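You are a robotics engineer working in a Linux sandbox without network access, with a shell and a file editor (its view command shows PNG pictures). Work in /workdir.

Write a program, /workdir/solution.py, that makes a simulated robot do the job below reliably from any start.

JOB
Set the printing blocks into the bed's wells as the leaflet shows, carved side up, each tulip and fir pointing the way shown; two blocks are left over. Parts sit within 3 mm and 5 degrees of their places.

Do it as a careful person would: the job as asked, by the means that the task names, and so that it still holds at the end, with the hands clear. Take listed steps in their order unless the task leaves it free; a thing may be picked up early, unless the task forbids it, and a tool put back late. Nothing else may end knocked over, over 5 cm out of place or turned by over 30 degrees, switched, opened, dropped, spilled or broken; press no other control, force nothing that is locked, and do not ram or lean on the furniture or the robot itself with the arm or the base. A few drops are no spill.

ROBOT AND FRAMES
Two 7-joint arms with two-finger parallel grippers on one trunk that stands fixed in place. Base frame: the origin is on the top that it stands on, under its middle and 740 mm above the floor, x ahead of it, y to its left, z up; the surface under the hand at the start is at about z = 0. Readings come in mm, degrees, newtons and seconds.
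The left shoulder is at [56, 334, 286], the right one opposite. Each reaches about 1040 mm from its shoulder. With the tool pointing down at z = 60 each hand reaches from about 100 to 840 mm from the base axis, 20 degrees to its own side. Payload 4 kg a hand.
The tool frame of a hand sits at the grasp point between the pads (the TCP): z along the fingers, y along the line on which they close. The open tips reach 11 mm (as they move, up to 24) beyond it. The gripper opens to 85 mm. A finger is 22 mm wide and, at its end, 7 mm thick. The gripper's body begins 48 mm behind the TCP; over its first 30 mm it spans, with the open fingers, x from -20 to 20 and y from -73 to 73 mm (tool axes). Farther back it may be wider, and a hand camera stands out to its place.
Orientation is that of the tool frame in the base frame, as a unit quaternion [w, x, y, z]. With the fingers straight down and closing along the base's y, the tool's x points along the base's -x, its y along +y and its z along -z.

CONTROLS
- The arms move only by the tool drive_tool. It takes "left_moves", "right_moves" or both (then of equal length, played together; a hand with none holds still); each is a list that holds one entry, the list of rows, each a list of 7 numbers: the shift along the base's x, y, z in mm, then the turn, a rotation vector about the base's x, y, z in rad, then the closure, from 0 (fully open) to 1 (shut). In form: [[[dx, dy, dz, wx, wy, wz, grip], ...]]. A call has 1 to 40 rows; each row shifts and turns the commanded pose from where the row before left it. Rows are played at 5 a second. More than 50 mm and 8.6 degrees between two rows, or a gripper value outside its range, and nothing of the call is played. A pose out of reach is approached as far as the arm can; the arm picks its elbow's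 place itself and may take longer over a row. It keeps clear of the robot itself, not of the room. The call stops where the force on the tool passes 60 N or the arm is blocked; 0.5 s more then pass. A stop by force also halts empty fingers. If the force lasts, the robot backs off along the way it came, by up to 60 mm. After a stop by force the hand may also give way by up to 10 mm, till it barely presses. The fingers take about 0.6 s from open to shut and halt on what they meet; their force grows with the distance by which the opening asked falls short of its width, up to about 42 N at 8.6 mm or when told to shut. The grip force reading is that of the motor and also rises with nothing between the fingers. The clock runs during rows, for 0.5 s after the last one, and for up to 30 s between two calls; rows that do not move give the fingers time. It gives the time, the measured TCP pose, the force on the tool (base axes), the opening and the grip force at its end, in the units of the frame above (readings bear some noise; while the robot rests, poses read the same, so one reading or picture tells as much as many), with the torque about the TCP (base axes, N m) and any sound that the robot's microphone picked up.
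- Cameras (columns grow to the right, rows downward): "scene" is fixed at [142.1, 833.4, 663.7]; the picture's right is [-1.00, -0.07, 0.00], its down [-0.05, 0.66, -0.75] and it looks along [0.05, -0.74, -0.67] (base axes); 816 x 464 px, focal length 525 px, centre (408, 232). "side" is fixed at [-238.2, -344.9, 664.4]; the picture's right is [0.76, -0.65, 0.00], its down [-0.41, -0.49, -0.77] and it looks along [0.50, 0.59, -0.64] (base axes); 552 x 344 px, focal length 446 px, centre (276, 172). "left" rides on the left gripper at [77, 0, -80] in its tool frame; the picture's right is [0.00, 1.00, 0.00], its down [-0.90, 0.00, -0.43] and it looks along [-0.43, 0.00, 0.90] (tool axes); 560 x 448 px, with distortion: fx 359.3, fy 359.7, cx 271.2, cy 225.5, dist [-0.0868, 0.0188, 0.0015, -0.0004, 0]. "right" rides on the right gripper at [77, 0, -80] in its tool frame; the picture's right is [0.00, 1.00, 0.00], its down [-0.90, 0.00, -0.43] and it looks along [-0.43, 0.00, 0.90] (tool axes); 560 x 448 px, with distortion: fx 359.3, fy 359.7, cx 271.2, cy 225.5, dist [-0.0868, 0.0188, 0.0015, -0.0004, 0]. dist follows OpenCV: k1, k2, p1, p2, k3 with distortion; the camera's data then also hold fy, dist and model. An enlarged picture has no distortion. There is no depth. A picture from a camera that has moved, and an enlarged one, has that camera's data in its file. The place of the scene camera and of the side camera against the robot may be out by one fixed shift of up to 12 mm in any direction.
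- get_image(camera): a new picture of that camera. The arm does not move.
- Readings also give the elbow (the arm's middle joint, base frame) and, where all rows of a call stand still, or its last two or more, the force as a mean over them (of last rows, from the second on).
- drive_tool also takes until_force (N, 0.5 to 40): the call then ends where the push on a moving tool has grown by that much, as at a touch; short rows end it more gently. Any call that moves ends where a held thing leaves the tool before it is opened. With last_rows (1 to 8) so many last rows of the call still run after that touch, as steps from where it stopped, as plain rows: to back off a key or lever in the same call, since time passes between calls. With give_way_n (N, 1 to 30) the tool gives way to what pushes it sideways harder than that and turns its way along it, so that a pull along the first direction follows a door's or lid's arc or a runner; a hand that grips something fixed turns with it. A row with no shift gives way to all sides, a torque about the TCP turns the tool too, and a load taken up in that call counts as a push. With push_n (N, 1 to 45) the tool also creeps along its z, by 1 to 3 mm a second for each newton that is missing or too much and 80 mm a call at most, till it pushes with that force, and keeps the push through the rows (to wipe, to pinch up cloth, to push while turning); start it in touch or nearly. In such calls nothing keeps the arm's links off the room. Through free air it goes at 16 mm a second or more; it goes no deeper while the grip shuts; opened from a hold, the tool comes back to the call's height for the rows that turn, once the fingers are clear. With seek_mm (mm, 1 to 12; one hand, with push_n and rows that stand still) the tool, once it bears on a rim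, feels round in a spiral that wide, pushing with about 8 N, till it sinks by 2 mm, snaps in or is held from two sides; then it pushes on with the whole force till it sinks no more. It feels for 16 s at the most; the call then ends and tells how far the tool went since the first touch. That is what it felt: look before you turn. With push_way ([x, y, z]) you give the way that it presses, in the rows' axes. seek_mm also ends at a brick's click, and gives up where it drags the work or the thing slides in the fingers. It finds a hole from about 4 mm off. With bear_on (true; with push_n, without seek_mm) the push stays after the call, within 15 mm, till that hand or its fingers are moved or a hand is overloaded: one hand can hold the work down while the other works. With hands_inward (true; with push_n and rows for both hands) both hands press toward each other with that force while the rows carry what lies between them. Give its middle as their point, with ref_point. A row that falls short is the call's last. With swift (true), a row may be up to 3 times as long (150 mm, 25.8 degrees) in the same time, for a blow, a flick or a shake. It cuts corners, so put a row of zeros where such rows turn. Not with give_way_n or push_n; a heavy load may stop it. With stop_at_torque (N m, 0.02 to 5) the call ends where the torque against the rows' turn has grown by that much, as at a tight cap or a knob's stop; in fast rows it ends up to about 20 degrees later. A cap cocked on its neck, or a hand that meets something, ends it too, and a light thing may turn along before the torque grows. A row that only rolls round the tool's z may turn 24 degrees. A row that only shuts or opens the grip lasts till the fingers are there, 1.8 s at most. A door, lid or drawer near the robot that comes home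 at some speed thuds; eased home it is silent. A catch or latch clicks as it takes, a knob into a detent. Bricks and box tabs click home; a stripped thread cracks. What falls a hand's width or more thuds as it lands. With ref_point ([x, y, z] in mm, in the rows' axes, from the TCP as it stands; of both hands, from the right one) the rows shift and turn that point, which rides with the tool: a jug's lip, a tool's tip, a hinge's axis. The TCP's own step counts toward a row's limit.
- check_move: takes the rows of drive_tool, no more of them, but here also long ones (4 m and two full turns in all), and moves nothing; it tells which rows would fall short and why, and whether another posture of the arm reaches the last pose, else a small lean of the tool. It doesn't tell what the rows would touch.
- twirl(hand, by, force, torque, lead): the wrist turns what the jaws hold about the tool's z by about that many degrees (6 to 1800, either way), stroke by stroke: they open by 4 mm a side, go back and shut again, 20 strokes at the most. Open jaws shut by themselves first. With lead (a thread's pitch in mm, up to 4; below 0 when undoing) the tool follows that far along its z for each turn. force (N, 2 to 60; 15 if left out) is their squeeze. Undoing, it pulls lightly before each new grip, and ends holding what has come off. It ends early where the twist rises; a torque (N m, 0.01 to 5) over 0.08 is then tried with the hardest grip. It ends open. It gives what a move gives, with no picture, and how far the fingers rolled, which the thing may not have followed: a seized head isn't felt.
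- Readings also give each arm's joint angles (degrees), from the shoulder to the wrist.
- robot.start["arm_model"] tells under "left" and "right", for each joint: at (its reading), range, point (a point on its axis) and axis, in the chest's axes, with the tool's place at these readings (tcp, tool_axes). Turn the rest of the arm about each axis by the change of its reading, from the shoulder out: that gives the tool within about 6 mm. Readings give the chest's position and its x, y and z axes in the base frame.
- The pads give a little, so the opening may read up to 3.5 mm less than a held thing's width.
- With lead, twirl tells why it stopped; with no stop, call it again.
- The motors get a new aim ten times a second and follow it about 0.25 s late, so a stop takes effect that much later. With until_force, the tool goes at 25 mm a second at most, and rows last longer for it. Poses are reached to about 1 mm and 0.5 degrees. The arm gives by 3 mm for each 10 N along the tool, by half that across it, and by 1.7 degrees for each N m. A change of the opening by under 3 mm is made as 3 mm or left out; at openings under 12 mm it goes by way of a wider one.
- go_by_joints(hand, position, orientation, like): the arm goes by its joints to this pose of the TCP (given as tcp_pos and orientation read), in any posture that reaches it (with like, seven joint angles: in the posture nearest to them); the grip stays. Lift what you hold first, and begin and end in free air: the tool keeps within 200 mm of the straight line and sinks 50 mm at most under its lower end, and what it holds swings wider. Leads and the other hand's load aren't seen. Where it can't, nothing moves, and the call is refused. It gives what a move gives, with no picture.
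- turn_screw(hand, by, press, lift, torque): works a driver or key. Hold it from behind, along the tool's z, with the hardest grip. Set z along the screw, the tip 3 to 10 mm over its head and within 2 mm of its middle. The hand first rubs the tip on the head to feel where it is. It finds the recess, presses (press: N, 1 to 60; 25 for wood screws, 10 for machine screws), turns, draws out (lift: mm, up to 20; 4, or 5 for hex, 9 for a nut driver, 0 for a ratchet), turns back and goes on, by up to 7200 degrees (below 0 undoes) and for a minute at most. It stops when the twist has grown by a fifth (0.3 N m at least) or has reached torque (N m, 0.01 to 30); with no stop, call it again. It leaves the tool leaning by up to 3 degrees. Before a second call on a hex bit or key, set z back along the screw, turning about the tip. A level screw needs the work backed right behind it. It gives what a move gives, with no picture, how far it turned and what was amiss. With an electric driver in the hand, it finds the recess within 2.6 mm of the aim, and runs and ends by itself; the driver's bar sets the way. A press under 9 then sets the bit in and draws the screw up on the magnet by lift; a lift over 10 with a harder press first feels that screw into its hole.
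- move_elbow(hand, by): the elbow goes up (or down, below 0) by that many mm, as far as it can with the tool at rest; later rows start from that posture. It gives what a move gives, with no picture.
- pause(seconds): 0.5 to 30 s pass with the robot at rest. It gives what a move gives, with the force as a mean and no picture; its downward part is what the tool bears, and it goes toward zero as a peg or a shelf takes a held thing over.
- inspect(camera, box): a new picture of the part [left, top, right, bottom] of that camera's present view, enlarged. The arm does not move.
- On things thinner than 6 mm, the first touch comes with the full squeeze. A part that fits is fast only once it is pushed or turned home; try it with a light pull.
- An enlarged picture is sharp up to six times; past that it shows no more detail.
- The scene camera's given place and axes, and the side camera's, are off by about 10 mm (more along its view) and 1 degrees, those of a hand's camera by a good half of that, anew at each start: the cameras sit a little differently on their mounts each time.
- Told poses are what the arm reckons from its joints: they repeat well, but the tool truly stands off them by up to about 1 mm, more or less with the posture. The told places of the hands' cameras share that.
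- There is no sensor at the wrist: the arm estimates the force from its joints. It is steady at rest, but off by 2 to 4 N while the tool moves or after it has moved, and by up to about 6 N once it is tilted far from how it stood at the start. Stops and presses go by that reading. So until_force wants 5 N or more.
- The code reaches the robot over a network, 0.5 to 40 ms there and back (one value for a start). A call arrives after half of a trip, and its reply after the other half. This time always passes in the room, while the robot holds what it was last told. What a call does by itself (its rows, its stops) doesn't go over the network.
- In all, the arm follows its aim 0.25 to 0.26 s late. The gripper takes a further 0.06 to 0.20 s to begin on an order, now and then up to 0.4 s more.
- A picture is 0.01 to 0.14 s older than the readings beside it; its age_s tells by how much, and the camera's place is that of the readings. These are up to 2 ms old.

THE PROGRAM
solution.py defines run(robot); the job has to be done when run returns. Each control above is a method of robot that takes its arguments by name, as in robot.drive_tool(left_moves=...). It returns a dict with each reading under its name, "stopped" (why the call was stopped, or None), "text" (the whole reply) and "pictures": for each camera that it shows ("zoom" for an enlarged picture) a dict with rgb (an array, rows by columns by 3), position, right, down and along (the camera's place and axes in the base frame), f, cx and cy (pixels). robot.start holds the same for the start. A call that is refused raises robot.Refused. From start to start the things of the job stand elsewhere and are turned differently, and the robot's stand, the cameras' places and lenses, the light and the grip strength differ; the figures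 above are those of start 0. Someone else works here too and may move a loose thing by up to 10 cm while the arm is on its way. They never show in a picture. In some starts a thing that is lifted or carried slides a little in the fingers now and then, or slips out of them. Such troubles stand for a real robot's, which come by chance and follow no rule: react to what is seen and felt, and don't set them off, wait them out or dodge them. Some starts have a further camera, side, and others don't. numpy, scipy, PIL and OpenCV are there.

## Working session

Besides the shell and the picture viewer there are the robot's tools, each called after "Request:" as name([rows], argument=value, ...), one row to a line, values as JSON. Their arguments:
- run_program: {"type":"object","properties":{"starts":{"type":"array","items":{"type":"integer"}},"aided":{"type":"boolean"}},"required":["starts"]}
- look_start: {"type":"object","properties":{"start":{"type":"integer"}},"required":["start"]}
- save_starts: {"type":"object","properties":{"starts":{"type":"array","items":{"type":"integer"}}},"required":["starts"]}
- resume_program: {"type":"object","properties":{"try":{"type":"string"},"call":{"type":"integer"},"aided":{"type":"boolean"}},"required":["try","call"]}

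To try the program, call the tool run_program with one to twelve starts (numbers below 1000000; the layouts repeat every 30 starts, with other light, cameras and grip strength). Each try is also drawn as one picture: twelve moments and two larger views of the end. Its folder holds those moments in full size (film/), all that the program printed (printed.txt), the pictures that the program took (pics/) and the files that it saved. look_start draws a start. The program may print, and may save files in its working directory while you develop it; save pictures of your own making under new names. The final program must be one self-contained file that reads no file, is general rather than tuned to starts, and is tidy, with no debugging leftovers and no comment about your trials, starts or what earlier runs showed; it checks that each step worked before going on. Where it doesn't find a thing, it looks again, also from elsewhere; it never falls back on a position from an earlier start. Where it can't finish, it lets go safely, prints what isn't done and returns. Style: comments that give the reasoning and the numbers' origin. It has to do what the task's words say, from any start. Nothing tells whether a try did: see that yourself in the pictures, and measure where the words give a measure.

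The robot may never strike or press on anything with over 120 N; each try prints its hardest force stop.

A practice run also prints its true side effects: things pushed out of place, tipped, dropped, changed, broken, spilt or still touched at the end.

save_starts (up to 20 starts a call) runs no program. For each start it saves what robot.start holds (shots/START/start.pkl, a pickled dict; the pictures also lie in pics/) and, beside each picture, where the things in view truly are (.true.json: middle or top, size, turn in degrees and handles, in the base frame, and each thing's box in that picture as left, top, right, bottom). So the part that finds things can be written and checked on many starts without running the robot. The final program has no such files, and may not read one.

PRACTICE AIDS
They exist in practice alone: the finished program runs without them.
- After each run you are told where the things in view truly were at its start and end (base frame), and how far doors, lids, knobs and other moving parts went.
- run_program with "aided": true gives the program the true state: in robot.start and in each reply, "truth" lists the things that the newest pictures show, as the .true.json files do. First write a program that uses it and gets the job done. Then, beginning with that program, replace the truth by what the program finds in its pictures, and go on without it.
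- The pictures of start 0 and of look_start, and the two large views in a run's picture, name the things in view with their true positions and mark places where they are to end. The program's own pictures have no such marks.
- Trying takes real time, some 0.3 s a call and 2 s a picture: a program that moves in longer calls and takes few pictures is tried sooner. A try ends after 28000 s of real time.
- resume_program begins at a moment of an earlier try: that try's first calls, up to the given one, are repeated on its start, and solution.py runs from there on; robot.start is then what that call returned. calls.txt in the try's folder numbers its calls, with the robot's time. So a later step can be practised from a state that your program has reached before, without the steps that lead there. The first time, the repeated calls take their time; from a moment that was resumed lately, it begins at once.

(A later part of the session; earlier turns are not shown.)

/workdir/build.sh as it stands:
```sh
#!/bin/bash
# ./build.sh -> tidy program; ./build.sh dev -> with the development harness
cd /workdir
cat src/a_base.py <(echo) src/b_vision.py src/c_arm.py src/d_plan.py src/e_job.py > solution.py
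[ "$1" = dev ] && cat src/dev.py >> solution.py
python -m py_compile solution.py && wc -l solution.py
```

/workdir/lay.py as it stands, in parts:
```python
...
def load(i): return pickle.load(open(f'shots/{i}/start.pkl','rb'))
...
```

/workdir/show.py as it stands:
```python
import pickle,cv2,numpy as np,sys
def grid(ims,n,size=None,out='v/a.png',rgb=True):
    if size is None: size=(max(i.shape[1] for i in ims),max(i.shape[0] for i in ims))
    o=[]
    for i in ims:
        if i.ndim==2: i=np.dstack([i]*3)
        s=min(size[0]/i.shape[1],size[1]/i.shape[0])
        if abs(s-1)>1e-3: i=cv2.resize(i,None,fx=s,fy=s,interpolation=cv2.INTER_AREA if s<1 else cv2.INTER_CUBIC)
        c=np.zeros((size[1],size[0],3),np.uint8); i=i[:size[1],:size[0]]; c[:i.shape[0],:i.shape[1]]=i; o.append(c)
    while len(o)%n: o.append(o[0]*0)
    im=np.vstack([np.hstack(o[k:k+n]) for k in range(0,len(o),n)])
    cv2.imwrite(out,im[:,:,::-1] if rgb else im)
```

```bash
cd /workdir && sed -n 268,290p src/e_job.py && ./build.sh dev
```

```text
        return spots[np.argsort(norm(spots - start[:3, 3]) + 1.3 * norm(spots - end[:3, 3]))]

    def relay_plans(self, block, well=None):
        """The ways to move a block to a free spot, from which one grasp takes it to the well if given."""
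        firsts = sorted(self.grasps(block, holds(ALL_LEANS, LOW_GRIP if block.pose[2, 3] < 6 else HIGH_GRIP)),
                        key=lambda grasp: grasp[0])[:6]
        seconds = []
        for arm in self.arms if well is not None else ():
            seat, choice = self.seat(well, arm.bed), holds(WELL_LEANS, HIGH_GRIP)
            seconds += [(arm, hold, seat @ hold) for hold in choice[strain(arm, seat @ choice, seat) == 0]]
        for spot in self.free_spots(block.pose, self.room.bed)[:250] if firsts else ():
            targets = np.array([level(*spot, yaw) for yaw in range(0, 360, 30)])
            totals = np.array([cost + arm.effort((block.pose @ hold)[None], targets @ hold)
                               + strain(arm, targets @ hold, targets) for cost, arm, hold, _ in firsts])
            if well is not None and np.isfinite(totals).any():
                totals += np.min([np.full(len(targets), np.inf)] + [
                    arm.effort(targets @ hold, end[None]) + strain(arm, targets @ hold, targets)
                    + 0.3 * abs(arm.states_of(end[None])[0, 4]) for arm, hold, end in seconds], axis=0)
            first, index = np.unravel_index(totals.argmin(), totals.shape)
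            if np.isfinite(totals[first, index]):
                _, arm, hold, opening = firsts[first]
                yield Plan(30 + totals[first, index], arm, block, hold, opening, targets[index])

1646 solution.py
```

Request:
run_program(starts=[1,7,10,20])

```text
start 1: the program ran to its end; ended at 395 s after 176 calls; force stops 0; side effects: none; picture: runs/009_start1/film.png
truly, at the start (base frame, mm): tulip block middle [40.0, 164.0, 13.0], turned 75.0 degrees; rosette block middle [326.0, 49.0, 13.0], turned -34.0 degrees; tulip block middle [620.0, 287.0, 13.0], turned 4.0 degrees; fir block middle [104.0, 245.0, 13.0], turned -95.0 degrees; fir block middle [245.0, -23.0, 13.0], turned 54.0 degrees; rosette block middle [268.0, 122.0, 13.0], turned -76.0 degrees; rosette block middle [365.0, 485.0, 13.0], turned 46.0 degrees; tulip block middle [151.0, 149.0, 13.0], turned -86.0 degrees; tulip block middle [477.0, 578.0, 13.0], turned -50.0 degrees; fir block middle [205.0, 192.0, 13.0], turned -51.0 degrees; rosette block middle [640.0, 399.0, 13.0], turned -38.0 degrees; fir block middle [553.0, 504.0, 13.0], turned 115.0 degrees; leaflet middle [593.0, 9.0, 133.0], turned -144.0 degrees; lozenge block middle [514.0, 377.0, 13.0], turned 50.0 degrees; lozenge block middle [565.0, 428.0, 13.0], turned 46.0 degrees
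truly, at the end (base frame, mm): tulip block middle [40.0, 164.0, 13.0], turned 75.0 degrees; rosette block middle [326.0, 49.0, 13.0], turned -34.0 degrees; tulip block middle [620.0, 287.0, 13.0], turned 4.0 degrees; fir block middle [104.0, 245.0, 13.0], turned -95.0 degrees; fir block middle [245.0, -23.0, 13.0], turned 54.0 degrees; rosette block middle [268.0, 122.0, 13.0], turned -76.0 degrees; rosette block middle [365.0, 485.0, 13.0], turned 46.0 degrees; tulip block middle [151.0, 149.0, 13.0], turned -86.0 degrees; tulip block middle [477.0, 578.0, 13.0], turned -50.0 degrees; fir block middle [205.0, 192.0, 13.0], turned -51.0 degrees; rosette block middle [640.0, 399.0, 13.0], turned -38.0 degrees; fir block middle [553.0, 504.0, 13.0], turned 115.0 degrees; leaflet middle [593.0, 9.0, 133.0], turned -144.0 degrees; lozenge block middle [514.0, 377.0, 13.0], turned 50.0 degrees; lozenge block middle [565.0, 428.0, 13.0], turned 46.0 degrees
Stopped: no place to look from can be reached.
Not done: wells [1, 2, 3, 4, 5, 6, 7, 8, 9, 10, 11, 12] (counted down the columns from the left).
sim 365 s, real 1083 s, calls 176, pics 16

start 7: the program ran to its end; ended at 255 s after 64 calls; force stops 0; side effects: none; picture: runs/009_start7/film.png
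truly, at the start (base frame, mm): tulip block middle [624.0, -525.0, 13.0], turned -178.0 degrees; rosette block middle [552.0, -209.0, 13.0], turned 62.0 degrees; tulip block middle [242.0, -8.0, 13.0], turned 109.0 degrees; fir block middle [383.0, -437.0, 13.0], turned -60.0 degrees; fir block middle [530.0, -280.0, 13.0], turned 132.0 degrees; rosette block middle [448.0, -299.0, 13.0], turned 56.0 degrees; rosette block middle [97.0, -197.0, 13.0], turned 103.0 degrees; tulip block middle [410.0, -368.0, 13.0], turned 23.0 degrees; tulip block middle [-36.0, -127.0, 13.0], turned -84.0 degrees; fir block middle [294.0, -372.0, 13.0], turned 29.0 degrees; rosette block middle [294.0, 52.0, 13.0], turned -155.0 degrees; fir block middle [61.0, -128.0, 13.0], turned 149.0 degrees; leaflet middle [496.0, 93.0, 133.0], turned -42.0 degrees; lozenge block middle [189.0, -52.0, 13.0], turned 140.0 degrees
truly, at the end (base frame, mm): tulip block middle [624.0, -525.0, 13.0], turned -178.0 degrees; rosette block middle [552.0, -209.0, 13.0], turned 62.0 degrees; tulip block middle [242.0, -8.0, 13.0], turned 109.0 degrees; fir block middle [383.0, -437.0, 13.0], turned -60.0 degrees; fir block middle [530.0, -280.0, 13.0], turned 132.0 degrees; rosette block middle [448.0, -299.0, 13.0], turned 56.0 degrees; rosette block middle [97.0, -197.0, 13.0], turned 103.0 degrees; tulip block middle [410.0, -368.0, 13.0], turned 23.0 degrees; tulip block middle [-36.0, -127.0, 13.0], turned -84.0 degrees; fir block middle [294.0, -372.0, 13.0], turned 29.0 degrees; rosette block middle [294.0, 52.0, 13.0], turned -155.0 degrees; fir block middle [61.0, -128.0, 13.0], turned 149.0 degrees; lozenge block middle [189.0, -52.0, 13.0], turned 140.0 degrees; lozenge block middle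 [138.0, -1.0, 13.0], turned 136.0 degrees; leaflet middle [496.0, 93.0, 133.0], turned -42.0 degrees
Stopped: no place to look from can be reached.
Not done: wells [1, 2, 3, 4, 5, 6, 7, 8, 9, 10, 11, 12] (counted down the columns from the left).
sim 255 s, real 791 s, calls 64, pics 20

start 10: the program ran to its end; ended at 239 s after 62 calls; force stops 0; side effects: none; picture: runs/009_start10/film.png
truly, at the start (base frame, mm): tulip block middle [300.0, -512.0, 13.0], turned 4.0 degrees; rosette block middle [506.0, -261.0, 13.0], turned 53.0 degrees; tulip block middle [262.0, -5.0, 13.0], turned 130.0 degrees; fir block middle [330.0, -380.0, 13.0], turned -23.0 degrees; fir block middle [601.0, -306.0, 13.0], turned 123.0 degrees; rosette block middle [452.0, -311.0, 13.0], turned 59.0 degrees; rosette block middle [170.0, -237.0, 13.0], turned 113.0 degrees; tulip block middle [414.0, -409.0, 13.0], turned 137.0 degrees; tulip block middle [-46.0, -85.0, 13.0], turned 168.0 degrees; fir block middle [213.0, -359.0, 13.0], turned 12.0 degrees; rosette block middle [121.0, 91.0, 13.0], turned -41.0 degrees; fir block middle [74.0, -77.0, 13.0], turned 111.0 degrees; leaflet middle [510.0, 28.0, 133.0], turned -64.0 degrees; lozenge block middle [189.0, -52.0, 13.0], turned 140.0 degrees; lozenge block middle [138.0, -1.0, 13.0], turned 136.0 degrees
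truly, at the end (base frame, mm): tulip block middle [300.0, -512.0, 13.0], turned 4.0 degrees; rosette block middle [506.0, -261.0, 13.0], turned 53.0 degrees; tulip block middle [262.0, -5.0, 13.0], turned 130.0 degrees; fir block middle [330.0, -380.0, 13.0], turned -23.0 degrees; fir block middle [601.0, -306.0, 13.0], turned 123.0 degrees; rosette block middle [452.0, -311.0, 13.0], turned 59.0 degrees; rosette block middle [170.0, -237.0, 13.0], turned 113.0 degrees; tulip block middle [414.0, -409.0, 13.0], turned 137.0 degrees; tulip block middle [-46.0, -85.0, 13.0], turned 168.0 degrees; fir block middle [213.0, -359.0, 13.0], turned 12.0 degrees; rosette block middle [121.0, 91.0, 13.0], turned -41.0 degrees; fir block middle [74.0, -77.0, 13.0], turned 111.0 degrees; lozenge block middle [189.0, -52.0, 13.0], turned 140.0 degrees; leaflet middle [510.0, 28.0, 133.0], turned -64.0 degrees; lozenge block middle [138.0, -1.0, 13.0], turned 136.0 degrees
Stopped: no place to look from can be reached.
Not done: wells [1, 2, 3, 4, 5, 6, 7, 8, 9, 10, 11, 12] (counted down the columns from the left).
sim 239 s, real 829 s, calls 62, pics 20

start 20: the program ran to its end; ended at 639 s after 343 calls; force stops 0; side effects: none; picture: runs/009_start20/film.png
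truly, at the start (base frame, mm): tulip block middle [467.0, -497.0, 13.0], turned -99.0 degrees; rosette block middle [504.0, -245.0, 13.0], turned 39.0 degrees; tulip block middle [293.0, 63.0, 13.0], turned 163.0 degrees; fir block middle [372.0, -424.0, 13.0], turned -49.0 degrees; fir block middle [560.0, -309.0, 13.0], turned 140.0 degrees; rosette block middle [468.0, -295.0, 13.0], turned 49.0 degrees; rosette block middle [122.0, -251.0, 13.0], turned 81.0 degrees; tulip block middle [488.0, -380.0, 13.0], turned 161.0 degrees; tulip block middle [-99.0, -54.0, 13.0], turned -178.0 degrees; fir block middle [255.0, -379.0, 13.0], turned 22.0 degrees; rosette block middle [176.0, 132.0, 13.0], turned 66.0 degrees; fir block middle [12.0, -174.0, 13.0], turned -109.0 degrees; leaflet middle [585.0, -43.0, 133.0], turned -35.0 degrees
truly, at the end (base frame, mm): tulip block middle [351.0, -183.0, 25.0], turned -135.0 degrees; rosette block middle [253.0, -203.0, 25.0], turned -45.0 degrees; tulip block middle [233.0, -144.0, 25.0], turned 135.0 degrees; fir block middle [411.0, -203.0, 25.0], turned 135.0 degrees; fir block middle [293.0, -163.0, 25.0], turned -135.0 degrees; rosette block middle [391.0, -143.0, 25.0], turned 45.0 degrees; rosette block middle [211.0, -299.0, 13.0], turned 60.0 degrees; tulip block middle [312.0, -64.0, 25.0], turned -45.0 degrees; tulip block middle [312.0, -222.0, 25.0], turned 45.0 degrees; fir block middle [332.0, -123.0, 25.0], turned 45.0 degrees; rosette block middle [273.0, -104.0, 25.0], turned 45.0 degrees; fir block middle [12.0, -174.0, 13.0], turned -109.0 degrees; lozenge block middle [189.0, -52.0, 13.0], turned 140.0 degrees; leaflet middle [585.0, -43.0, 133.0], turned -35.0 degrees; lozenge block middle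 [138.0, -1.0, 13.0], turned 136.0 degrees
r way, as the left arm found no way.
The fir for well 12 has to wait: it has not worked in many attempts.
Trying another way, as the left arm found no way.
Trying another way, as the left arm found no way.
Trying another way, as the left arm found no way.
Trying another way, as the left arm found no way.
Trying another way, as the left arm found no way.
Trying another way, as the left arm found no way.
Trying another way, as the left arm found no way.
Trying another way, as the left arm found no way.
Trying another way, as the left arm found no way.
Trying another way, as the left arm found no way.
The rosette for well 11 has to wait: it has not worked in many attempts.
Trying another way, as the left arm found no way.
Trying another way, as the left arm found no way.
Trying another way, as the left arm found no way.
Trying another way, as the left arm found no way.
Trying another way, as the left arm found no way.
Trying another way, as the left arm found no way.
Trying another way, as the left arm found no way.
Trying another way, as the left arm found no way.
Trying another way, as the left arm found no way.
Trying another way, as the left arm found no way.
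The fir for well 12 has to wait: it has not worked in many attempts.
Trying another way, as the left arm found no way.
Trying another way, as the left arm found no way.
Trying another way, as the left arm found no way.
Trying another way, as the left arm found no way.
Trying another way, as the left arm found no way.
Trying another way, as the left arm found no way.
Trying another way, as the left arm found no way.
Trying another way, as the left arm found no way.
Trying another way, as the left arm found no way.
Trying another way, as the left arm found no way.
The rosette for well 11 has to wait: it has not worked in many attempts.
Trying another way, as the left arm found no way.
Trying another way, as the left arm found no way.
Trying another way, as the left arm found no way.
Trying another way, as the left arm found no way.
Trying another way, as the left arm found no way.
Trying another way, as the left arm found no way.
Trying another way, as the left arm found no way.
Trying another way, as the left arm found no way.
Trying another way, as the left arm found no way.
Trying another way, as the left arm found no way.
The fir for well 12 has to wait: it has not worked in many attempts.
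Not done: wells [11, 12] (counted down the columns from the left).
sim 639 s, real 1386 s, calls 343, pics 71
```

```bash
cd /workdir && for s in 1 7; do echo == $s; grep -v -E "notice|pic[0-9]" runs/009_start$s/dev.txt | cut -c1-230 | head -50; done
```

```text
== 1
   0.0 find_bed (396.0 238.0 0.0 y-46.0 t0.0)
   0.0 find_leaflet (568.0 101.3 0.0 y-56.0 t0.0)
   3.5   #2 drive right 11  [407.9 106.7 182.8] q [ 40  37   4  83 -32  60  99] F [-2  0  0] w 85.2  
   6.3   #5 drive right 11  [328.4 215.6 198. ] q [ 76  48  29  58 -21  79   9] F [ 2 -2  0] w 85.2  
   8.1   #8 drive right 6  [385.  241.  182.6] q [ 76  39  26  84 -29  38  22] F [-2 -1  0] w 85.2  
  11.3   #11 drive right 13  [429.7 269.7 194.6] q [ 72  66  50  23 -33  94 -68] F [ 0  0 -1] w 85.2  
  11.3 fit_bed count 1222 moved (-1.6 -0.5 0.0 y-0.7 t0.0)
  11.3 calibrate right bed (392.5 244.7 0.0 y-45.2 t0.0) mount [-0.88, -0.76, 0.22, 0.28, 0.09, 0.39]
  13.4   #13 move_ right 0  [429.3 270.5 194.9] q [ 69  64  30  22 -15  93 -72] F [ 0 -2  0] w 85.2  
  14.9   #14 move_ right 0  [429.2 270.5 194.5] q [ 69  64  30  22 -15  93 -72] F [ 0 -2  0] w 85.2  
  14.9 travel TROUBLE the right arm found no way
  16.5   #15 move_ right 0  [429.2 270.5 194.5] q [ 69  64  30  22 -15  93 -72] F [ 0 -2  0] w 85.2  
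  16.5 travel TROUBLE the right arm found no way
  18.2   #16 move_ right 0  [429.2 270.5 194.5] q [ 69  64  30  22 -15  93 -72] F [ 0 -2  0] w 85.2  
  18.2 travel TROUBLE the right arm found no way
  19.9   #17 move_ right 0  [429.1 270.5 194.5] q [ 69  64  30  22 -15  93 -72] F [ 0 -2  0] w 85.2  
  19.9 travel TROUBLE the right arm found no way
  21.6   #18 move_ right 0  [429.2 270.5 194.5] q [ 69  64  30  22 -15  93 -72] F [ 0 -2  0] w 85.2  
  21.6 travel TROUBLE the right arm found no way
  23.3   #19 move_ right 0  [429.2 270.5 194.5] q [ 69  64  30  22 -15  93 -72] F [ 0 -2  0] w 85.2  
  23.3 travel TROUBLE the right arm found no way
  24.9   #20 move_ right 0  [429.2 270.5 194.5] q [ 69  64  30  22 -15  93 -72] F [ 0 -2  0] w 85.2  
  24.9 travel TROUBLE the right arm found no way
  26.6   #21 move_ right 0  [429.2 270.5 194.5] q [ 69  64  30  22 -15  93 -72] F [ 0 -2  0] w 85.2  
  26.6 travel TROUBLE the right arm found no way
  28.4   #22 move_ right 0  [429.2 270.5 194.5] q [ 69  64  30  22 -15  93 -72] F [ 0 -2  0] w 85.2  
  28.4 travel TROUBLE the right arm found no way
  30.4   #23 move_ right 0  [429.2 270.5 194.5] q [ 69  64  30  22 -15  93 -72] F [ 0 -2  0] w 85.2  
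  30.4 travel TROUBLE the right arm found no way
  32.5   #24 move_ right 0  [429.1 270.5 194.5] q [ 69  64  30  22 -15  93 -72] F [ 0 -2  0] w 85.2  
  32.5 travel TROUBLE the right arm found no way
  34.2   #25 move_ right 0  [429.1 270.5 194.5] q [ 69  64  30  22 -15  93 -72] F [ 0 -2  0] w 85.2  
  34.2 travel TROUBLE the right arm found no way
  36.0   #26 move_ right 0  [429.2 270.5 194.5] q [ 69  64  30  22 -15  93 -72] F [ 0 -2  0] w 85.2  
  36.0 travel TROUBLE the right arm found no way
  37.8   #27 move_ right 0  [429.1 270.5 194.5] q [ 69  64  30  22 -15  93 -72] F [ 0 -2  0] w 85.2  
  37.8 travel TROUBLE the right arm found no way
  39.5   #28 move_ right 0  [429.2 270.5 194.5] q [ 69  64  30  22 -15  93 -72] F [ 0 -2  0] w 85.2  
  39.5 travel TROUBLE the right arm found no way
  41.2   #29 move_ right 0  [429.2 270.5 194.5] q [ 69  64  30  22 -15  93 -72] F [ 0 -2  0] w 85.2  
  41.2 travel TROUBLE the right arm found no way
  42.9   #30 move_ right 0  [429.2 270.5 194.5] q [ 69  64  30  22 -15  93 -72] F [ 0 -2  0] w 85.2  
  42.9 travel TROUBLE the right arm found no way
  44.5   #31 move_ right 0  [429.1 270.5 194.5] q [ 69  64  30  22 -15  93 -72] F [ 0 -2  0] w 85.2  
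  44.5 travel TROUBLE the right arm found no way
  46.2   #32 move_ right 0  [429.1 270.5 194.5] q [ 69  64  30  22 -15  93 -72] F [ 0 -2  0] w 85.2  
  46.2 travel TROUBLE the right arm found no way
  48.0   #33 move_ right 0  [429.2 270.5 194.5] q [ 69  64  30  22 -15  93 -72] F [ 0 -2  0] w 85.2  
  48.0 travel TROUBLE the right arm found no way
  49.7   #34 move_ right 0  [429.2 270.5 194.5] q [ 69  64  30  22 -15  93 -72] F [ 0 -2  0] w 85.2  
== 7
   0.0 find_bed (318.0 -176.0 0.0 y46.0 t0.0)
   0.0 find_leaflet (430.0 10.7 0.0 y48.0 t0.0)
   3.1   #2 drive left 9  [ 290.2 -109.6  197.4] q [63 31  2 86 -1 63 74] F [-1  1  1] w 85.1  
   5.9   #5 drive left 11  [231.2 -81.4 180.9] q [ 69  14   6 123 -22  19  30] F [ 1 -1  0] w 85.1  
   8.0   #8 drive left 7  [ 343.6 -243.7  197.6] q [ 71  52  20  47 -15  83   4] F [-1 -1  0] w 85.1  
  10.8   #11 drive left 11  [ 311.7 -200.8  181.4] q [103  46  48  80 -11  55 -62] F [-1  0  2] w 85.1  
  10.8 fit_bed count 1253 moved (2.4 15.0 0.0 y0.6 t0.0)
  10.8 calibrate left bed (321.2 -173.6 0.0 y45.1 t0.0) mount [2.54, -2.04, 23.65, -0.77, -0.16, 0.16]
  13.6   #13 move_ left 0  [ 311.8 -201.2  181.1] q [ 89  40  21  79  13  55 -80] F [-1  0  2] w 85.1  
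  13.6 travel TROUBLE the left arm found no way
  13.6 travel TROUBLE the left arm found no way
  13.6 travel TROUBLE the left arm found no way
  13.6 travel TROUBLE the left arm found no way
  13.6 travel TROUBLE the left arm found no way
  13.6 travel TROUBLE the left arm found no way
  13.6 travel TROUBLE the left arm found no way
  13.6 travel TROUBLE the left arm found no way
  13.6 travel TROUBLE the left arm found no way
  13.6 travel TROUBLE the left arm found no way
  13.6 travel TROUBLE the left arm found no way
  13.6 travel TROUBLE the left arm found no way
  13.6 travel TROUBLE the left arm found no way
  13.6 travel TROUBLE the left arm found no way
  13.6 travel TROUBLE the left arm found no way
  13.6 travel TROUBLE the left arm found no way
  13.6 travel TROUBLE the left arm found no way
  13.6 travel TROUBLE the left arm found no way
  13.6 travel TROUBLE the left arm found no way
  13.6 travel TROUBLE the left arm found no way
  13.6 travel TROUBLE the left arm found no way
  13.6 travel TROUBLE the left arm found no way
  13.6 travel TROUBLE the left arm found no way
  13.6 travel TROUBLE the left arm found no way
  13.6 travel TROUBLE the left arm found no way
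  13.6 travel TROUBLE the left arm found no way
  13.6 travel TROUBLE the left arm found no way
  13.6 travel TROUBLE the left arm found no way
  13.6 travel TROUBLE the right arm found no way
  13.6 travel TROUBLE the left arm found no way
  13.6 travel TROUBLE the left arm found no way
  13.6 travel TROUBLE the left arm found no way
  13.6 travel TROUBLE the left arm found no way
  13.6 travel TROUBLE the left arm found no way
  13.6 travel TROUBLE the left arm found no way
  13.6 travel TROUBLE the left arm found no way
  13.6 travel TROUBLE the left arm found no way
  13.6 travel TROUBLE the left arm found no way
  13.6 travel TROUBLE the left arm found no way
  13.6 travel TROUBLE the left arm found no way
  13.6 travel TROUBLE the left arm found no way
```

```bash
cd /workdir && cat lay.py rl.py t5.py t6.py && ls shots/1 && python - <<'E'
import pickle
s=pickle.load(open('shots/1/start.pkl','rb'))
print({k:(v if k not in('pictures','arm_model','text') else type(v)) for k,v in s.items()})
print(s['arm_model']['left']['range'])
E
```

```text
import pickle,cv2,numpy as np,json
def load(i): return pickle.load(open(f'shots/{i}/start.pkl','rb'))
def things(i):
    T={}
    import glob
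    for j in (i,i+30,i+60):
      for f in glob.glob(f'shots/{j}/pics/*.true.json'):
        for t in json.load(open(f))['things']:
            T[(t['name'],tuple(t['centre']))]=t
    return list(T.values())
if __name__=='__main__':
  ims=[]
  S=0.26
  for i in range(30):
    im=np.full((250,370,3),255,np.uint8)
    def px(p): return (int(185-p[1]*S),int(215-p[0]*S))
    for c,r in (((60,330),48),((60,-330),48),((0,0),45)):
        cv2.circle(im,px(c),int(r*S),(0,0,0),1)
    for t in things(i):
        a=np.radians(t['yaw']);R=np.array([[np.cos(a),-np.sin(a)],[np.sin(a),np.cos(a)]])
        q=[px(np.array(t['centre'][:2])+R@(np.array(k)*np.array(t['size'][:2])/2)) for k in ((1,1),(1,-1),(-1,-1),(-1,1))]
        col={'tul':(0,0,255),'ros':(255,0,0),'fir':(0,160,0),'loz':(0,200,220)}.get(t['name'][:3])
        if col: cv2.fillPoly(im,[np.array(q)],col)
        else: cv2.polylines(im,[np.array(q)],True,(100,100,100))
    cv2.putText(im,str(i),(5,20),0,0.7,(0,0,0),2);cv2.rectangle(im,(0,0),(369,249),(0,0,0))
    ims.append(im)
  cv2.imwrite('v/lay.png',np.vstack([np.hstack(ims[k:k+5]) for k in range(0,30,5)]))
  for i in range(30):
    B=[t for t in things(i) if 'block' in t['name']]
    P=np.array([t['centre'][:2] for t in B])
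    d=np.linalg.norm(P[:,None]-P[None],axis=2)+np.eye(len(P))*999
    print(i,len(B),'minsep %.0f'%d.min(),'Lbase %.0f'%np.linalg.norm(P-[60,330],axis=1).min(),'Rbase %.0f'%np.linalg.norm(P-[60,-330],axis=1).min(),'mast %.0f'%np.linalg.norm(P,axis=1).min())
from core import *
import pickle,glob
from show import grid
np.set_printoptions(precision=2,suppress=True,linewidth=200)
def runlog(n):
    d=glob.glob('runs/%03d_*'%n)[0]; L=pickle.load(open(d+'/log.pkl','rb'))
    L['view']=lambda i:View(L['log'][i]['pic'],L['mounts'].get(L['log'][i]['cam'],np.eye(4)))
    return L
# offline planning with the truth
from core import *
from lay import load,things
import pickle,time,sys
np.set_printoptions(precision=0,suppress=True,linewidth=200)
beds=pickle.load(open('beds.pkl','rb')); beds[12]=level(392,246,0,-45)
PAT=[('tulip', 0), ('rosette', 0), ('tulip', 180), ('fir', 90), ('fir', 270), ('rosette', 0), ('rosette', 0), ('tulip', 270), ('tulip', 90), ('fir', 180), ('rosette', 0), ('fir', 0)]
class R:
    def __init__(s,st): s.start=st
def put(arm,pose):
    arm.readings[arm.name+'_tcp_pos']=pose[:3,3]; arm.readings[arm.name+'_orientation']=np.roll(Rotation.from_matrix(pose[:3,:3]).as_quat(),1)
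for i in map(int,sys.argv[1:]) if len(sys.argv)>1 else range(30):
    s=load(i); t=time.time(); T=things(i)
    L=[t for t in T if t['name']=='leaflet'][0]; Lt=level(*L['centre'][:2],0,L['yaw']+90)@level(-96,0)
    job=Job(R(s)); job.room.bed=beds[i]; job.room.leaflet=Lt; job.room.margin=15; job.pattern=PAT
    for a in job.arms: a.bed=beds[i]
    job.bare=carry(inverse(beds[i]),CELLS)[...,0]>-330
    for b in T:
        if 'block' in b['name'] and not any(norm(o.pose[:2,3]-b['centre'][:2])<20 for o in job.blocks): job.blocks.append(Block(b['name'].split()[0],level(*b['centre'][:2],0,b['yaw']+90),100))
    out=[]; rows=0
    for w in range(12):
        for _ in range(4):
            p=job.plan_for(w)
            if p is None:
                out.append('NONE%s'%[b.pose[:2,3].tolist() for b in job.blocks if b.kind==PAT[w][0]]); break
            a=p.arm; job.active=a; tool=p.block.pose@p.hold; goal=p.target@p.hold
            r1=next(a.routes(backed(tool,HOVER)),None); put(a,lifted(tool,p.block.pose)); r2=next(a.routes(lifted(goal,p.target)),None)
            lean=round(a.states_of(tool[None])[0,4])
            out.append(a.name[0]+(str(lean) if lean else '')+('!1' if r1 is None else '')+('!2' if r2 is None else '')+('s%.0f'%strain(a,tool[None],p.block.pose)[0] if strain(a,tool[None],p.block.pose)[0]>0 else '')+('n' if p.opening==NARROW else ''))
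            rows+=sum(len(paced(r)) for r in (r1,r2) if r is not None)
            put(a,backed(goal,HOVER)); job.blocks.remove(p.block)
            if p.target[2,3]>0: job.filled.add(w); break
            out[-1]+='~%s'%p.block.pose[:2,3]; job.blocks.append(Block(p.block.kind,p.target,100))
    print(i,' '.join(out),'rows',rows,'%.0fs'%(time.time()-t))
from core import *
from lay import load
import re,time
np.set_printoptions(precision=0,suppress=True,linewidth=200)
s=load(0)
class R:
    def __init__(s,st): s.start=st
job=Job(R(s)); arms={a.name:a for a in job.arms}
def fk(h,q):
    m=s['arm_model'][h]; T=frame(position=s['chest position']); ax=[];pt=[]
    for a,p,u in zip(np.radians(np.array(q)-m['at']),np.array(m['point']),np.array(m['axis'])):
        ax.append(T[:3,:3]@u); pt.append(carry(T,p)); Rm=Rotation.from_rotvec(unit(u)*a).as_matrix(); T=T@frame(Rm,p-Rm@p)
    T=T@frame(np.array(m['tool_axes']).T,m['tcp']); ax=np.array(ax); pt=np.array(pt)
    return T,np.vstack([np.cross(ax,T[:3,3]-pt).T/1000,ax.T]),pt
def swivel(h,q):
    T,J,pt=fk(h,q); a=arms[h]; w,e=a.joints_at(T[None]); line=unit(w[0]-a.shoulder); c=a.shoulder+line*((e[0]-a.shoulder)@line); u=unit(e[0]-c); v=np.cross(line,u)
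    return np.degrees(np.arctan2((pt[3]-c)@v,(pt[3]-c)@u))
last={h:np.array(s[h+'_joint angles']) for h in arms}; D=[]
for l in open('runs/008_start0/dev.txt'):
    m=re.search(r'#(\d+) (drive|move_) (left|right) (\d+) .*q \[(.*?)\]',l)
    if not m: continue
    h=m[3]; q=np.array(m[5].split(),float)
    if m[2]=='drive' and int(m[4])>5: D.append((m[1],h,int(m[4]),last[h],q))
    last[h]=q
def sim(h,q0,q1,W=np.ones(7),k=0,rest=None):
    a=arms[h]; A,B=fk(h,q0)[0],fk(h,q1)[0]; e=a.states_of(np.array([A,B])); q=q0.copy()
    P=a.poses_of(e[0]+np.linspace(0,1,30)[:,None]*(e[1]-e[0]))
    for p in list(P[1:])+[P[-1]]:
        T,J,_=fk(h,q); err=np.r_[(p[:3,3]-T[:3,3])/1000,Rotation.from_matrix(p[:3,:3]@T[:3,:3].T).as_rotvec()]
        Jw=J*W; q+=np.degrees(W*(Jw.T@np.linalg.solve(Jw@Jw.T+1e-5*np.eye(6),err)))
    return q
if __name__=='__main__':
  for n,h,rows,q0,q1 in D[:46]:
    q=sim(h,q0,q1); print(n,h[0],rows,'sw %4.0f -> %4.0f  model %4.0f'%(swivel(h,q0),swivel(h,q1),swivel(h,q)),q1,q-q1)
pics
start.pkl
{'stopped': None, 'text': <class 'str'>, 'clock': 0.0, 'left_tcp_pos': [434.5, 459.6, 350.4], 'left_orientation': [0.0, 0.001, 1.0, 0.0], 'left_ft_force': [0.0, 0.0, 0.0], 'left_moment': [0.0, 0.0, 0.0], 'left_gripper_width': 85.2, 'left_gripper_force': 0.0, 'left_joint angles': [6.6, 12.2, 33.0, 86.3, -6.6, 83.5, -153.4], 'left_elbow': [153.1, 326.1, 695.9], 'right_tcp_pos': [370.1, 69.1, 324.0], 'right_orientation': [0.001, 0.0, 1.0, 0.001], 'right_ft_force': [0.0, 0.0, 0.0], 'right_moment': [0.0, 0.0, 0.0], 'right_gripper_width': 85.2, 'right_gripper_force': 0.0, 'right_joint angles': [51.7, 27.1, -0.6, 67.9, 0.3, 84.9, 127.8], 'right_elbow': [183.0, -183.2, 661.2], 'chest position': [0.1, 0.0, 285.8], 'chest axes': [[1.0, 0.0, 0.0], [0.0, 1.0, 0.0], [0.0, 0.0, 1.0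]], 'pictures': <class 'dict'>, 'arm_model': <class 'dict'>}
[[-175.0, 175.0], [-126.0, 126.0], [-175.0, 175.0], [2.0, 145.0], [-175.0, 175.0], [-117.0, 117.0], [-175.0, 175.0]]
```

```bash
cd /workdir && grep -v -E "notice|pic[0-9]|fit_bed" runs/009_start20/dev.txt | cut -c1-200 | grep -E "TROUBLE|STOP|CHECK|plan_for|sits_in|calib|leaflet|foresee|move_|go_by|look_at|seek|push_n" | uniq -f1 | head -90
```

```text
   0.0 find_leaflet (530.0 -131.3 0.0 y56.0 t0.0)
  14.8 calibrate left bed (320.6 -173.5 0.0 y44.8 t0.0) mount [-0.06, 3.97, 3.94, -0.26, -0.34, -0.15]
  17.2   #15 move_ left 0  [ 312.1 -213.   181.1] q [ 88  42  20  76  13  57 -80] F [ 0 -1  0] w 85.3  
  17.2 travel TROUBLE the left arm found no way
  27.5   #16 move_ right 0  [ -73.9 -832.2  380.5] q [-93  30  25  54 -12  98   8] F [ 0  0 -1] w 85.3  
  27.5 travel TROUBLE the left arm found no way
  54.2 travel TROUBLE the right arm found no way
  54.2 travel TROUBLE the left arm found no way
  54.2 travel TROUBLE the right arm found no way
  54.2 travel TROUBLE the left arm found no way
  54.2 travel TROUBLE the right arm found no way
  54.2 travel TROUBLE the left arm found no way
  54.2 travel TROUBLE the right arm found no way
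  54.2 travel TROUBLE the left arm found no way
  54.2 travel TROUBLE the right arm found no way
  54.2 calibrate TROUBLE no place to look from can be reached
  54.2 find_leaflet (526.0 -129.3 0.0 y56.0 t0.0)
  99.8 calibrate left bed (320.7 -173.2 0.0 y44.8 t0.0) mount [-0.66, 4.5, 3.95, -0.14, -0.26, -0.11]
 102.7   #39 move_ left 0  [ 296.3 -110.1  196.4] q [ 52  32 -16  84   9  64  66] F [ 0  0 -2] w 85.3  
 102.7 travel TROUBLE the left arm found no way
 122.3 travel TROUBLE the right arm found no way
 122.3 travel TROUBLE the left arm found no way
 122.3 travel TROUBLE the right arm found no way
 155.0 travel TROUBLE the left arm found no way
 171.9   #45 move_ right 0  [ 397.  -231.9  194.6] q [-19  18 -32 112  -3  53  96] F [ 0  0 -2] w 85.3  
 171.9 travel TROUBLE the left arm found no way
 216.6 calibrate right bed (321.6 -173.5 0.0 y45.1 t0.0) mount [0.77, 5.87, -4.83, -0.52, 0.09, -0.8]
 216.6 find_leaflet (530.8 -119.0 0.0 y55.1 t0.0)
 221.3 look_at [ 651.4 -162.9   57.2] d260
 221.3 find_leaflet (535.8 -124.0 0.0 y55.1 t0.0)
 221.3 read_leaflet (535.8 -124.0 0.0 y55.1 t0.0) t0 r0 t180 f90 f270 r0 r0 t270 t90 f180 r0 f0
 221.3 plan_for well 0 tulip cost 27 right from (488.7 -380.2 0.0 y-109.3 t0.0) to (311.6 -64.6 12.0 y45.1 t0.0) st [  -7.  432.   33. -103.   -0.    0.] open 56
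 237.6   #70 drive right 23  [339.5 -84.3  89.6] q [ 21  31 -28 117  24  37 -35] F [ 1 -1  0] w 0.0 STOP row 21 (right hand): the held thing left the tool; the commanded pose 
 237.6 travel TROUBLE the block slipped out of the fingers
 241.5 look_at [339.5 -84.3   0. ] d260
 241.5 plan_for well 0 tulip cost 8 right from (360.2 -129.8 20.0 y3.4 t0.0) to (311.6 -64.6 12.0 y45.1 t0.0) st [ 34. 361.  53. -30.  -0.   0.] open 56
 257.0 sits_in 0 True share 0.96 err [ 0.3 -0.1  0.4  0.4  0.7 -0.1]
 257.0 plan_for well 1 rosette cost 11 right from (175.2 131.6 -0.0 y65.9 t0.0) to (272.1 -104.3 12.0 y45.1 t0.0) st [ 76. 476.  33. -10.   0.  -0.] open 56
 271.2   #99 drive right 3 {'until_force': 20} [ 271.9 -104.9   52. ] q [ 27  31 -26 131  34  24 -36] F [0 0 0] w 38.1 STOP row 3 (right hand): the force on the tool changed by as much as was a 
 274.1   #100 drive right 12 {'push_n': 12} [ 272.  -104.8   45.5] q [ 28  32 -24 131  35  22 -37] F [-2 -2 11] w 38.1  
 276.7 sits_in 1 True share 0.93 err [ 0.2 -0.1 -0.2  0.3  0.1 -0.1]
 276.7 plan_for well 2 tulip cost 9 right from (293.3 61.8 0.0 y-106.8 t0.0) to (232.5 -143.9 12.0 y-134.9 t0.0) st [ 59. 456.  33.  14.  -0.  -0.] open 56
 292.6 sits_in 2 True share 1.00 err [ 0.   0.1  1.1 -0.1  0.2 -0. ]
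 292.6 plan_for well 3 fir cost 15 right from (253.0 -379.0 0.0 y111.7 t0.0) to (331.5 -124.0 12.0 y135.1 t0.0) st [ -5. 257.  35.  27.  12.  -0.] open 56
 309.1 sits_in 3 True share 0.96 err [ 0.1 -0.1  0.9  0.4  0.3 -0.3]
 309.1 plan_for well 4 fir cost 18 right from (560.4 -308.8 0.0 y-129.9 t0.0) to (291.9 -163.6 12.0 y-44.9 t0.0) st [  2. 501.  33.  48.  -0.  -0.] open 56
 324.2   #142 drive right 3 {'until_force': 20} [ 292.2 -163.6   48.3] q [  2  37 -46 134  58  31  40] F [ 0  0 -1] w 38.1 STOP row 3 (right hand): the force on the tool changed by as much as was a 
 326.5 sits_in 4 True share 0.99 err [ 0.3  0.2  1.9 -0.7  0.3 -0.1]
 326.5 plan_for well 5 rosette cost 19 right from (503.4 -245.0 0.0 y-140.8 t0.0) to (252.4 -203.3 12.0 y135.1 t0.0) st [ 19. 423.  35. 110.  12.  -0.] open 56
 344.0 sits_in 5 True share 1.00 err [ 0.  -0.1 -0.   0.2 -0.5 -0.1]
 344.0 plan_for well 6 rosette cost 9 right from (468.4 -295.5 -0.0 y138.7 t0.0) to (390.9 -143.7 12.0 y135.1 t0.0) st [  5. 410.  33.  44.  -0.   0.] open 56
 357.8   #170 drive right 3 {'until_force': 20} [ 391.2 -144.    52.9] q [ 10  37 -28 117  30  33 -14] F [0 0 0] w 38.1 STOP row 3 (right hand): the force on the tool changed by as much as was a 
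 360.8   #171 drive right 12 {'push_n': 12} [ 391.2 -143.6   46. ] q [ 10  38 -27 118  31  32 -14] F [-4 -2 10] w 38.1  
 363.4 sits_in 6 True share 0.96 err [ 0.1 -0.2  0.2  0.4  0.2  0.1]
 363.4 plan_for well 7: none
 367.2 look_at [ 458.1 -505.3   26. ] d340
 367.2 plan_for well 7 tulip cost 13 right from (466.3 -497.0 -0.0 y-9.4 t0.0) to (351.3 -183.4 12.0 y-44.9 t0.0) st [-22. 439.  33.  13.  -0.   0.] open 56
 384.1 sits_in 7 True share 0.89 err [ 0.1 -0.   0.3 -0.1  0.  -0.1]
 384.1 plan_for well 8: none
 384.1 travel TROUBLE the left arm found no way
 384.1 look_at TROUBLE no place to look from can be reached
 384.1 plan_for well 8: none
 384.1 travel TROUBLE the left arm found no way
 384.1 look_at TROUBLE no place to look from can be reached
 384.1 plan_for well 8: none
 384.1 travel TROUBLE the left arm found no way
 395.0 look_at [  30. -420.    0.] d340
 395.0 plan_for well 8: none
 397.5 look_at [ -75. -135.    0.] d340
 397.5 plan_for well 8 tulip cost 58 right from (-99.1 -53.6 -0.0 y-88.7 t0.0) to (311.8 -223.0 12.0 y135.1 t0.0) st [129. 248.  35. -38. -15.   0.] open 56
 397.5 travel TROUBLE the right arm found no way
 397.5 take TROUBLE the right arm found no way
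 397.5 plan_for well 8 tulip cost 98 right from (-99.1 -53.6 -0.0 y-88.7 t0.0) to (311.8 -223.0 12.0 y135.1 t0.0) st [120. 319.  33. -29.   0.   0.] open 56
 405.1   #210 CHECK (row 19: the arm would meet the robot's body; short by 5.0 mm and 2.0 degrees; no clear posture reaches the last pose from here; it does with the tool turned by [15.0, 0.0, 0.0] de
 405.1   #211 CHECK (row 19: the arm would meet the robot's body; short by 4.0 mm and 2.0 degrees; another posture of the arm reaches the last pose)
 405.1 travel TROUBLE the right arm found no way
 405.1 take TROUBLE the right arm found no way
 405.1 plan_for well 8 tulip cost 115 right from (-99.1 -53.6 -0.0 y-88.7 t0.0) to (240.0 30.0 0.0 y-150.0 t0.0) st [124. 280.  29. -33.  -8.   0.] open 56
 405.1 travel TROUBLE the right arm found no way
 405.1 take TROUBLE the right arm found no way
 405.1 plan_for well 8 tulip cost 129 right from (-99.1 -53.6 -0.0 y-88.7 t0.0) to (311.8 -223.0 12.0 y135.1 t0.0) st [127. 261.  35. 144.  12.  -0.] open 56
 435.9   #223 drive right 3 {'until_force': 20} [ 311.4 -222.1   55.3] q [ 21  28 -20 140  60  24  38] F [0 0 0] w 38.1 STOP row 3 (right hand): the force on the tool changed by as much as was a 
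 438.8   #224 drive right 12 {'push_n': 12} [ 311.  -221.9   52.4] q [ 22  28 -18 140  63  23  36] F [-1 -2 11] w 38.1  
 446.8   #225 drive right 3 {'push_n': 10, 'seek_mm': 4} [ 309.3 -222.4   51.3] q [ 26  27 -13 143  72  19  26] F [-1  0  1] w 38.1 STOP row 3 (right hand): it sank and bears again, or is held from tw
 447.9 set_in TROUBLE the block did not go into its well
 453.0   #230 drive right 3 {'until_force': 8} [ 417.6 -327.8   37.6] q [ -1  33 -13 130  62  20  66] F [ 0 -1  1] w 38.1 STOP row 3 (right hand): the force on the tool changed by as much as was a 
 455.2 plan_for well 8 tulip cost 4 right from (419.0 -329.4 0.0 y134.3 t0.0) to (311.8 -223.0 12.0 y135.1 t0.0) st [  0. 359.  33. 134.  -0.   0.] open 56
 470.1 sits_in 8 True share 0.91 err [ 0.2 -0.2  0.2  0.5  0.4  0.1]
 470.1 plan_for well 9 fir cost 28 right from (372.0 -425.4 0.0 y41.4 t0.0) to (410.8 -203.1 12.0 y-134.9 t0.0) st [-17. 326.  33. 148.   0.   0.] open 56
 490.1 sits_in 9 True share 0.94 err [-0.2  0.1  1.3  0.  -0.1 -0.1]
```

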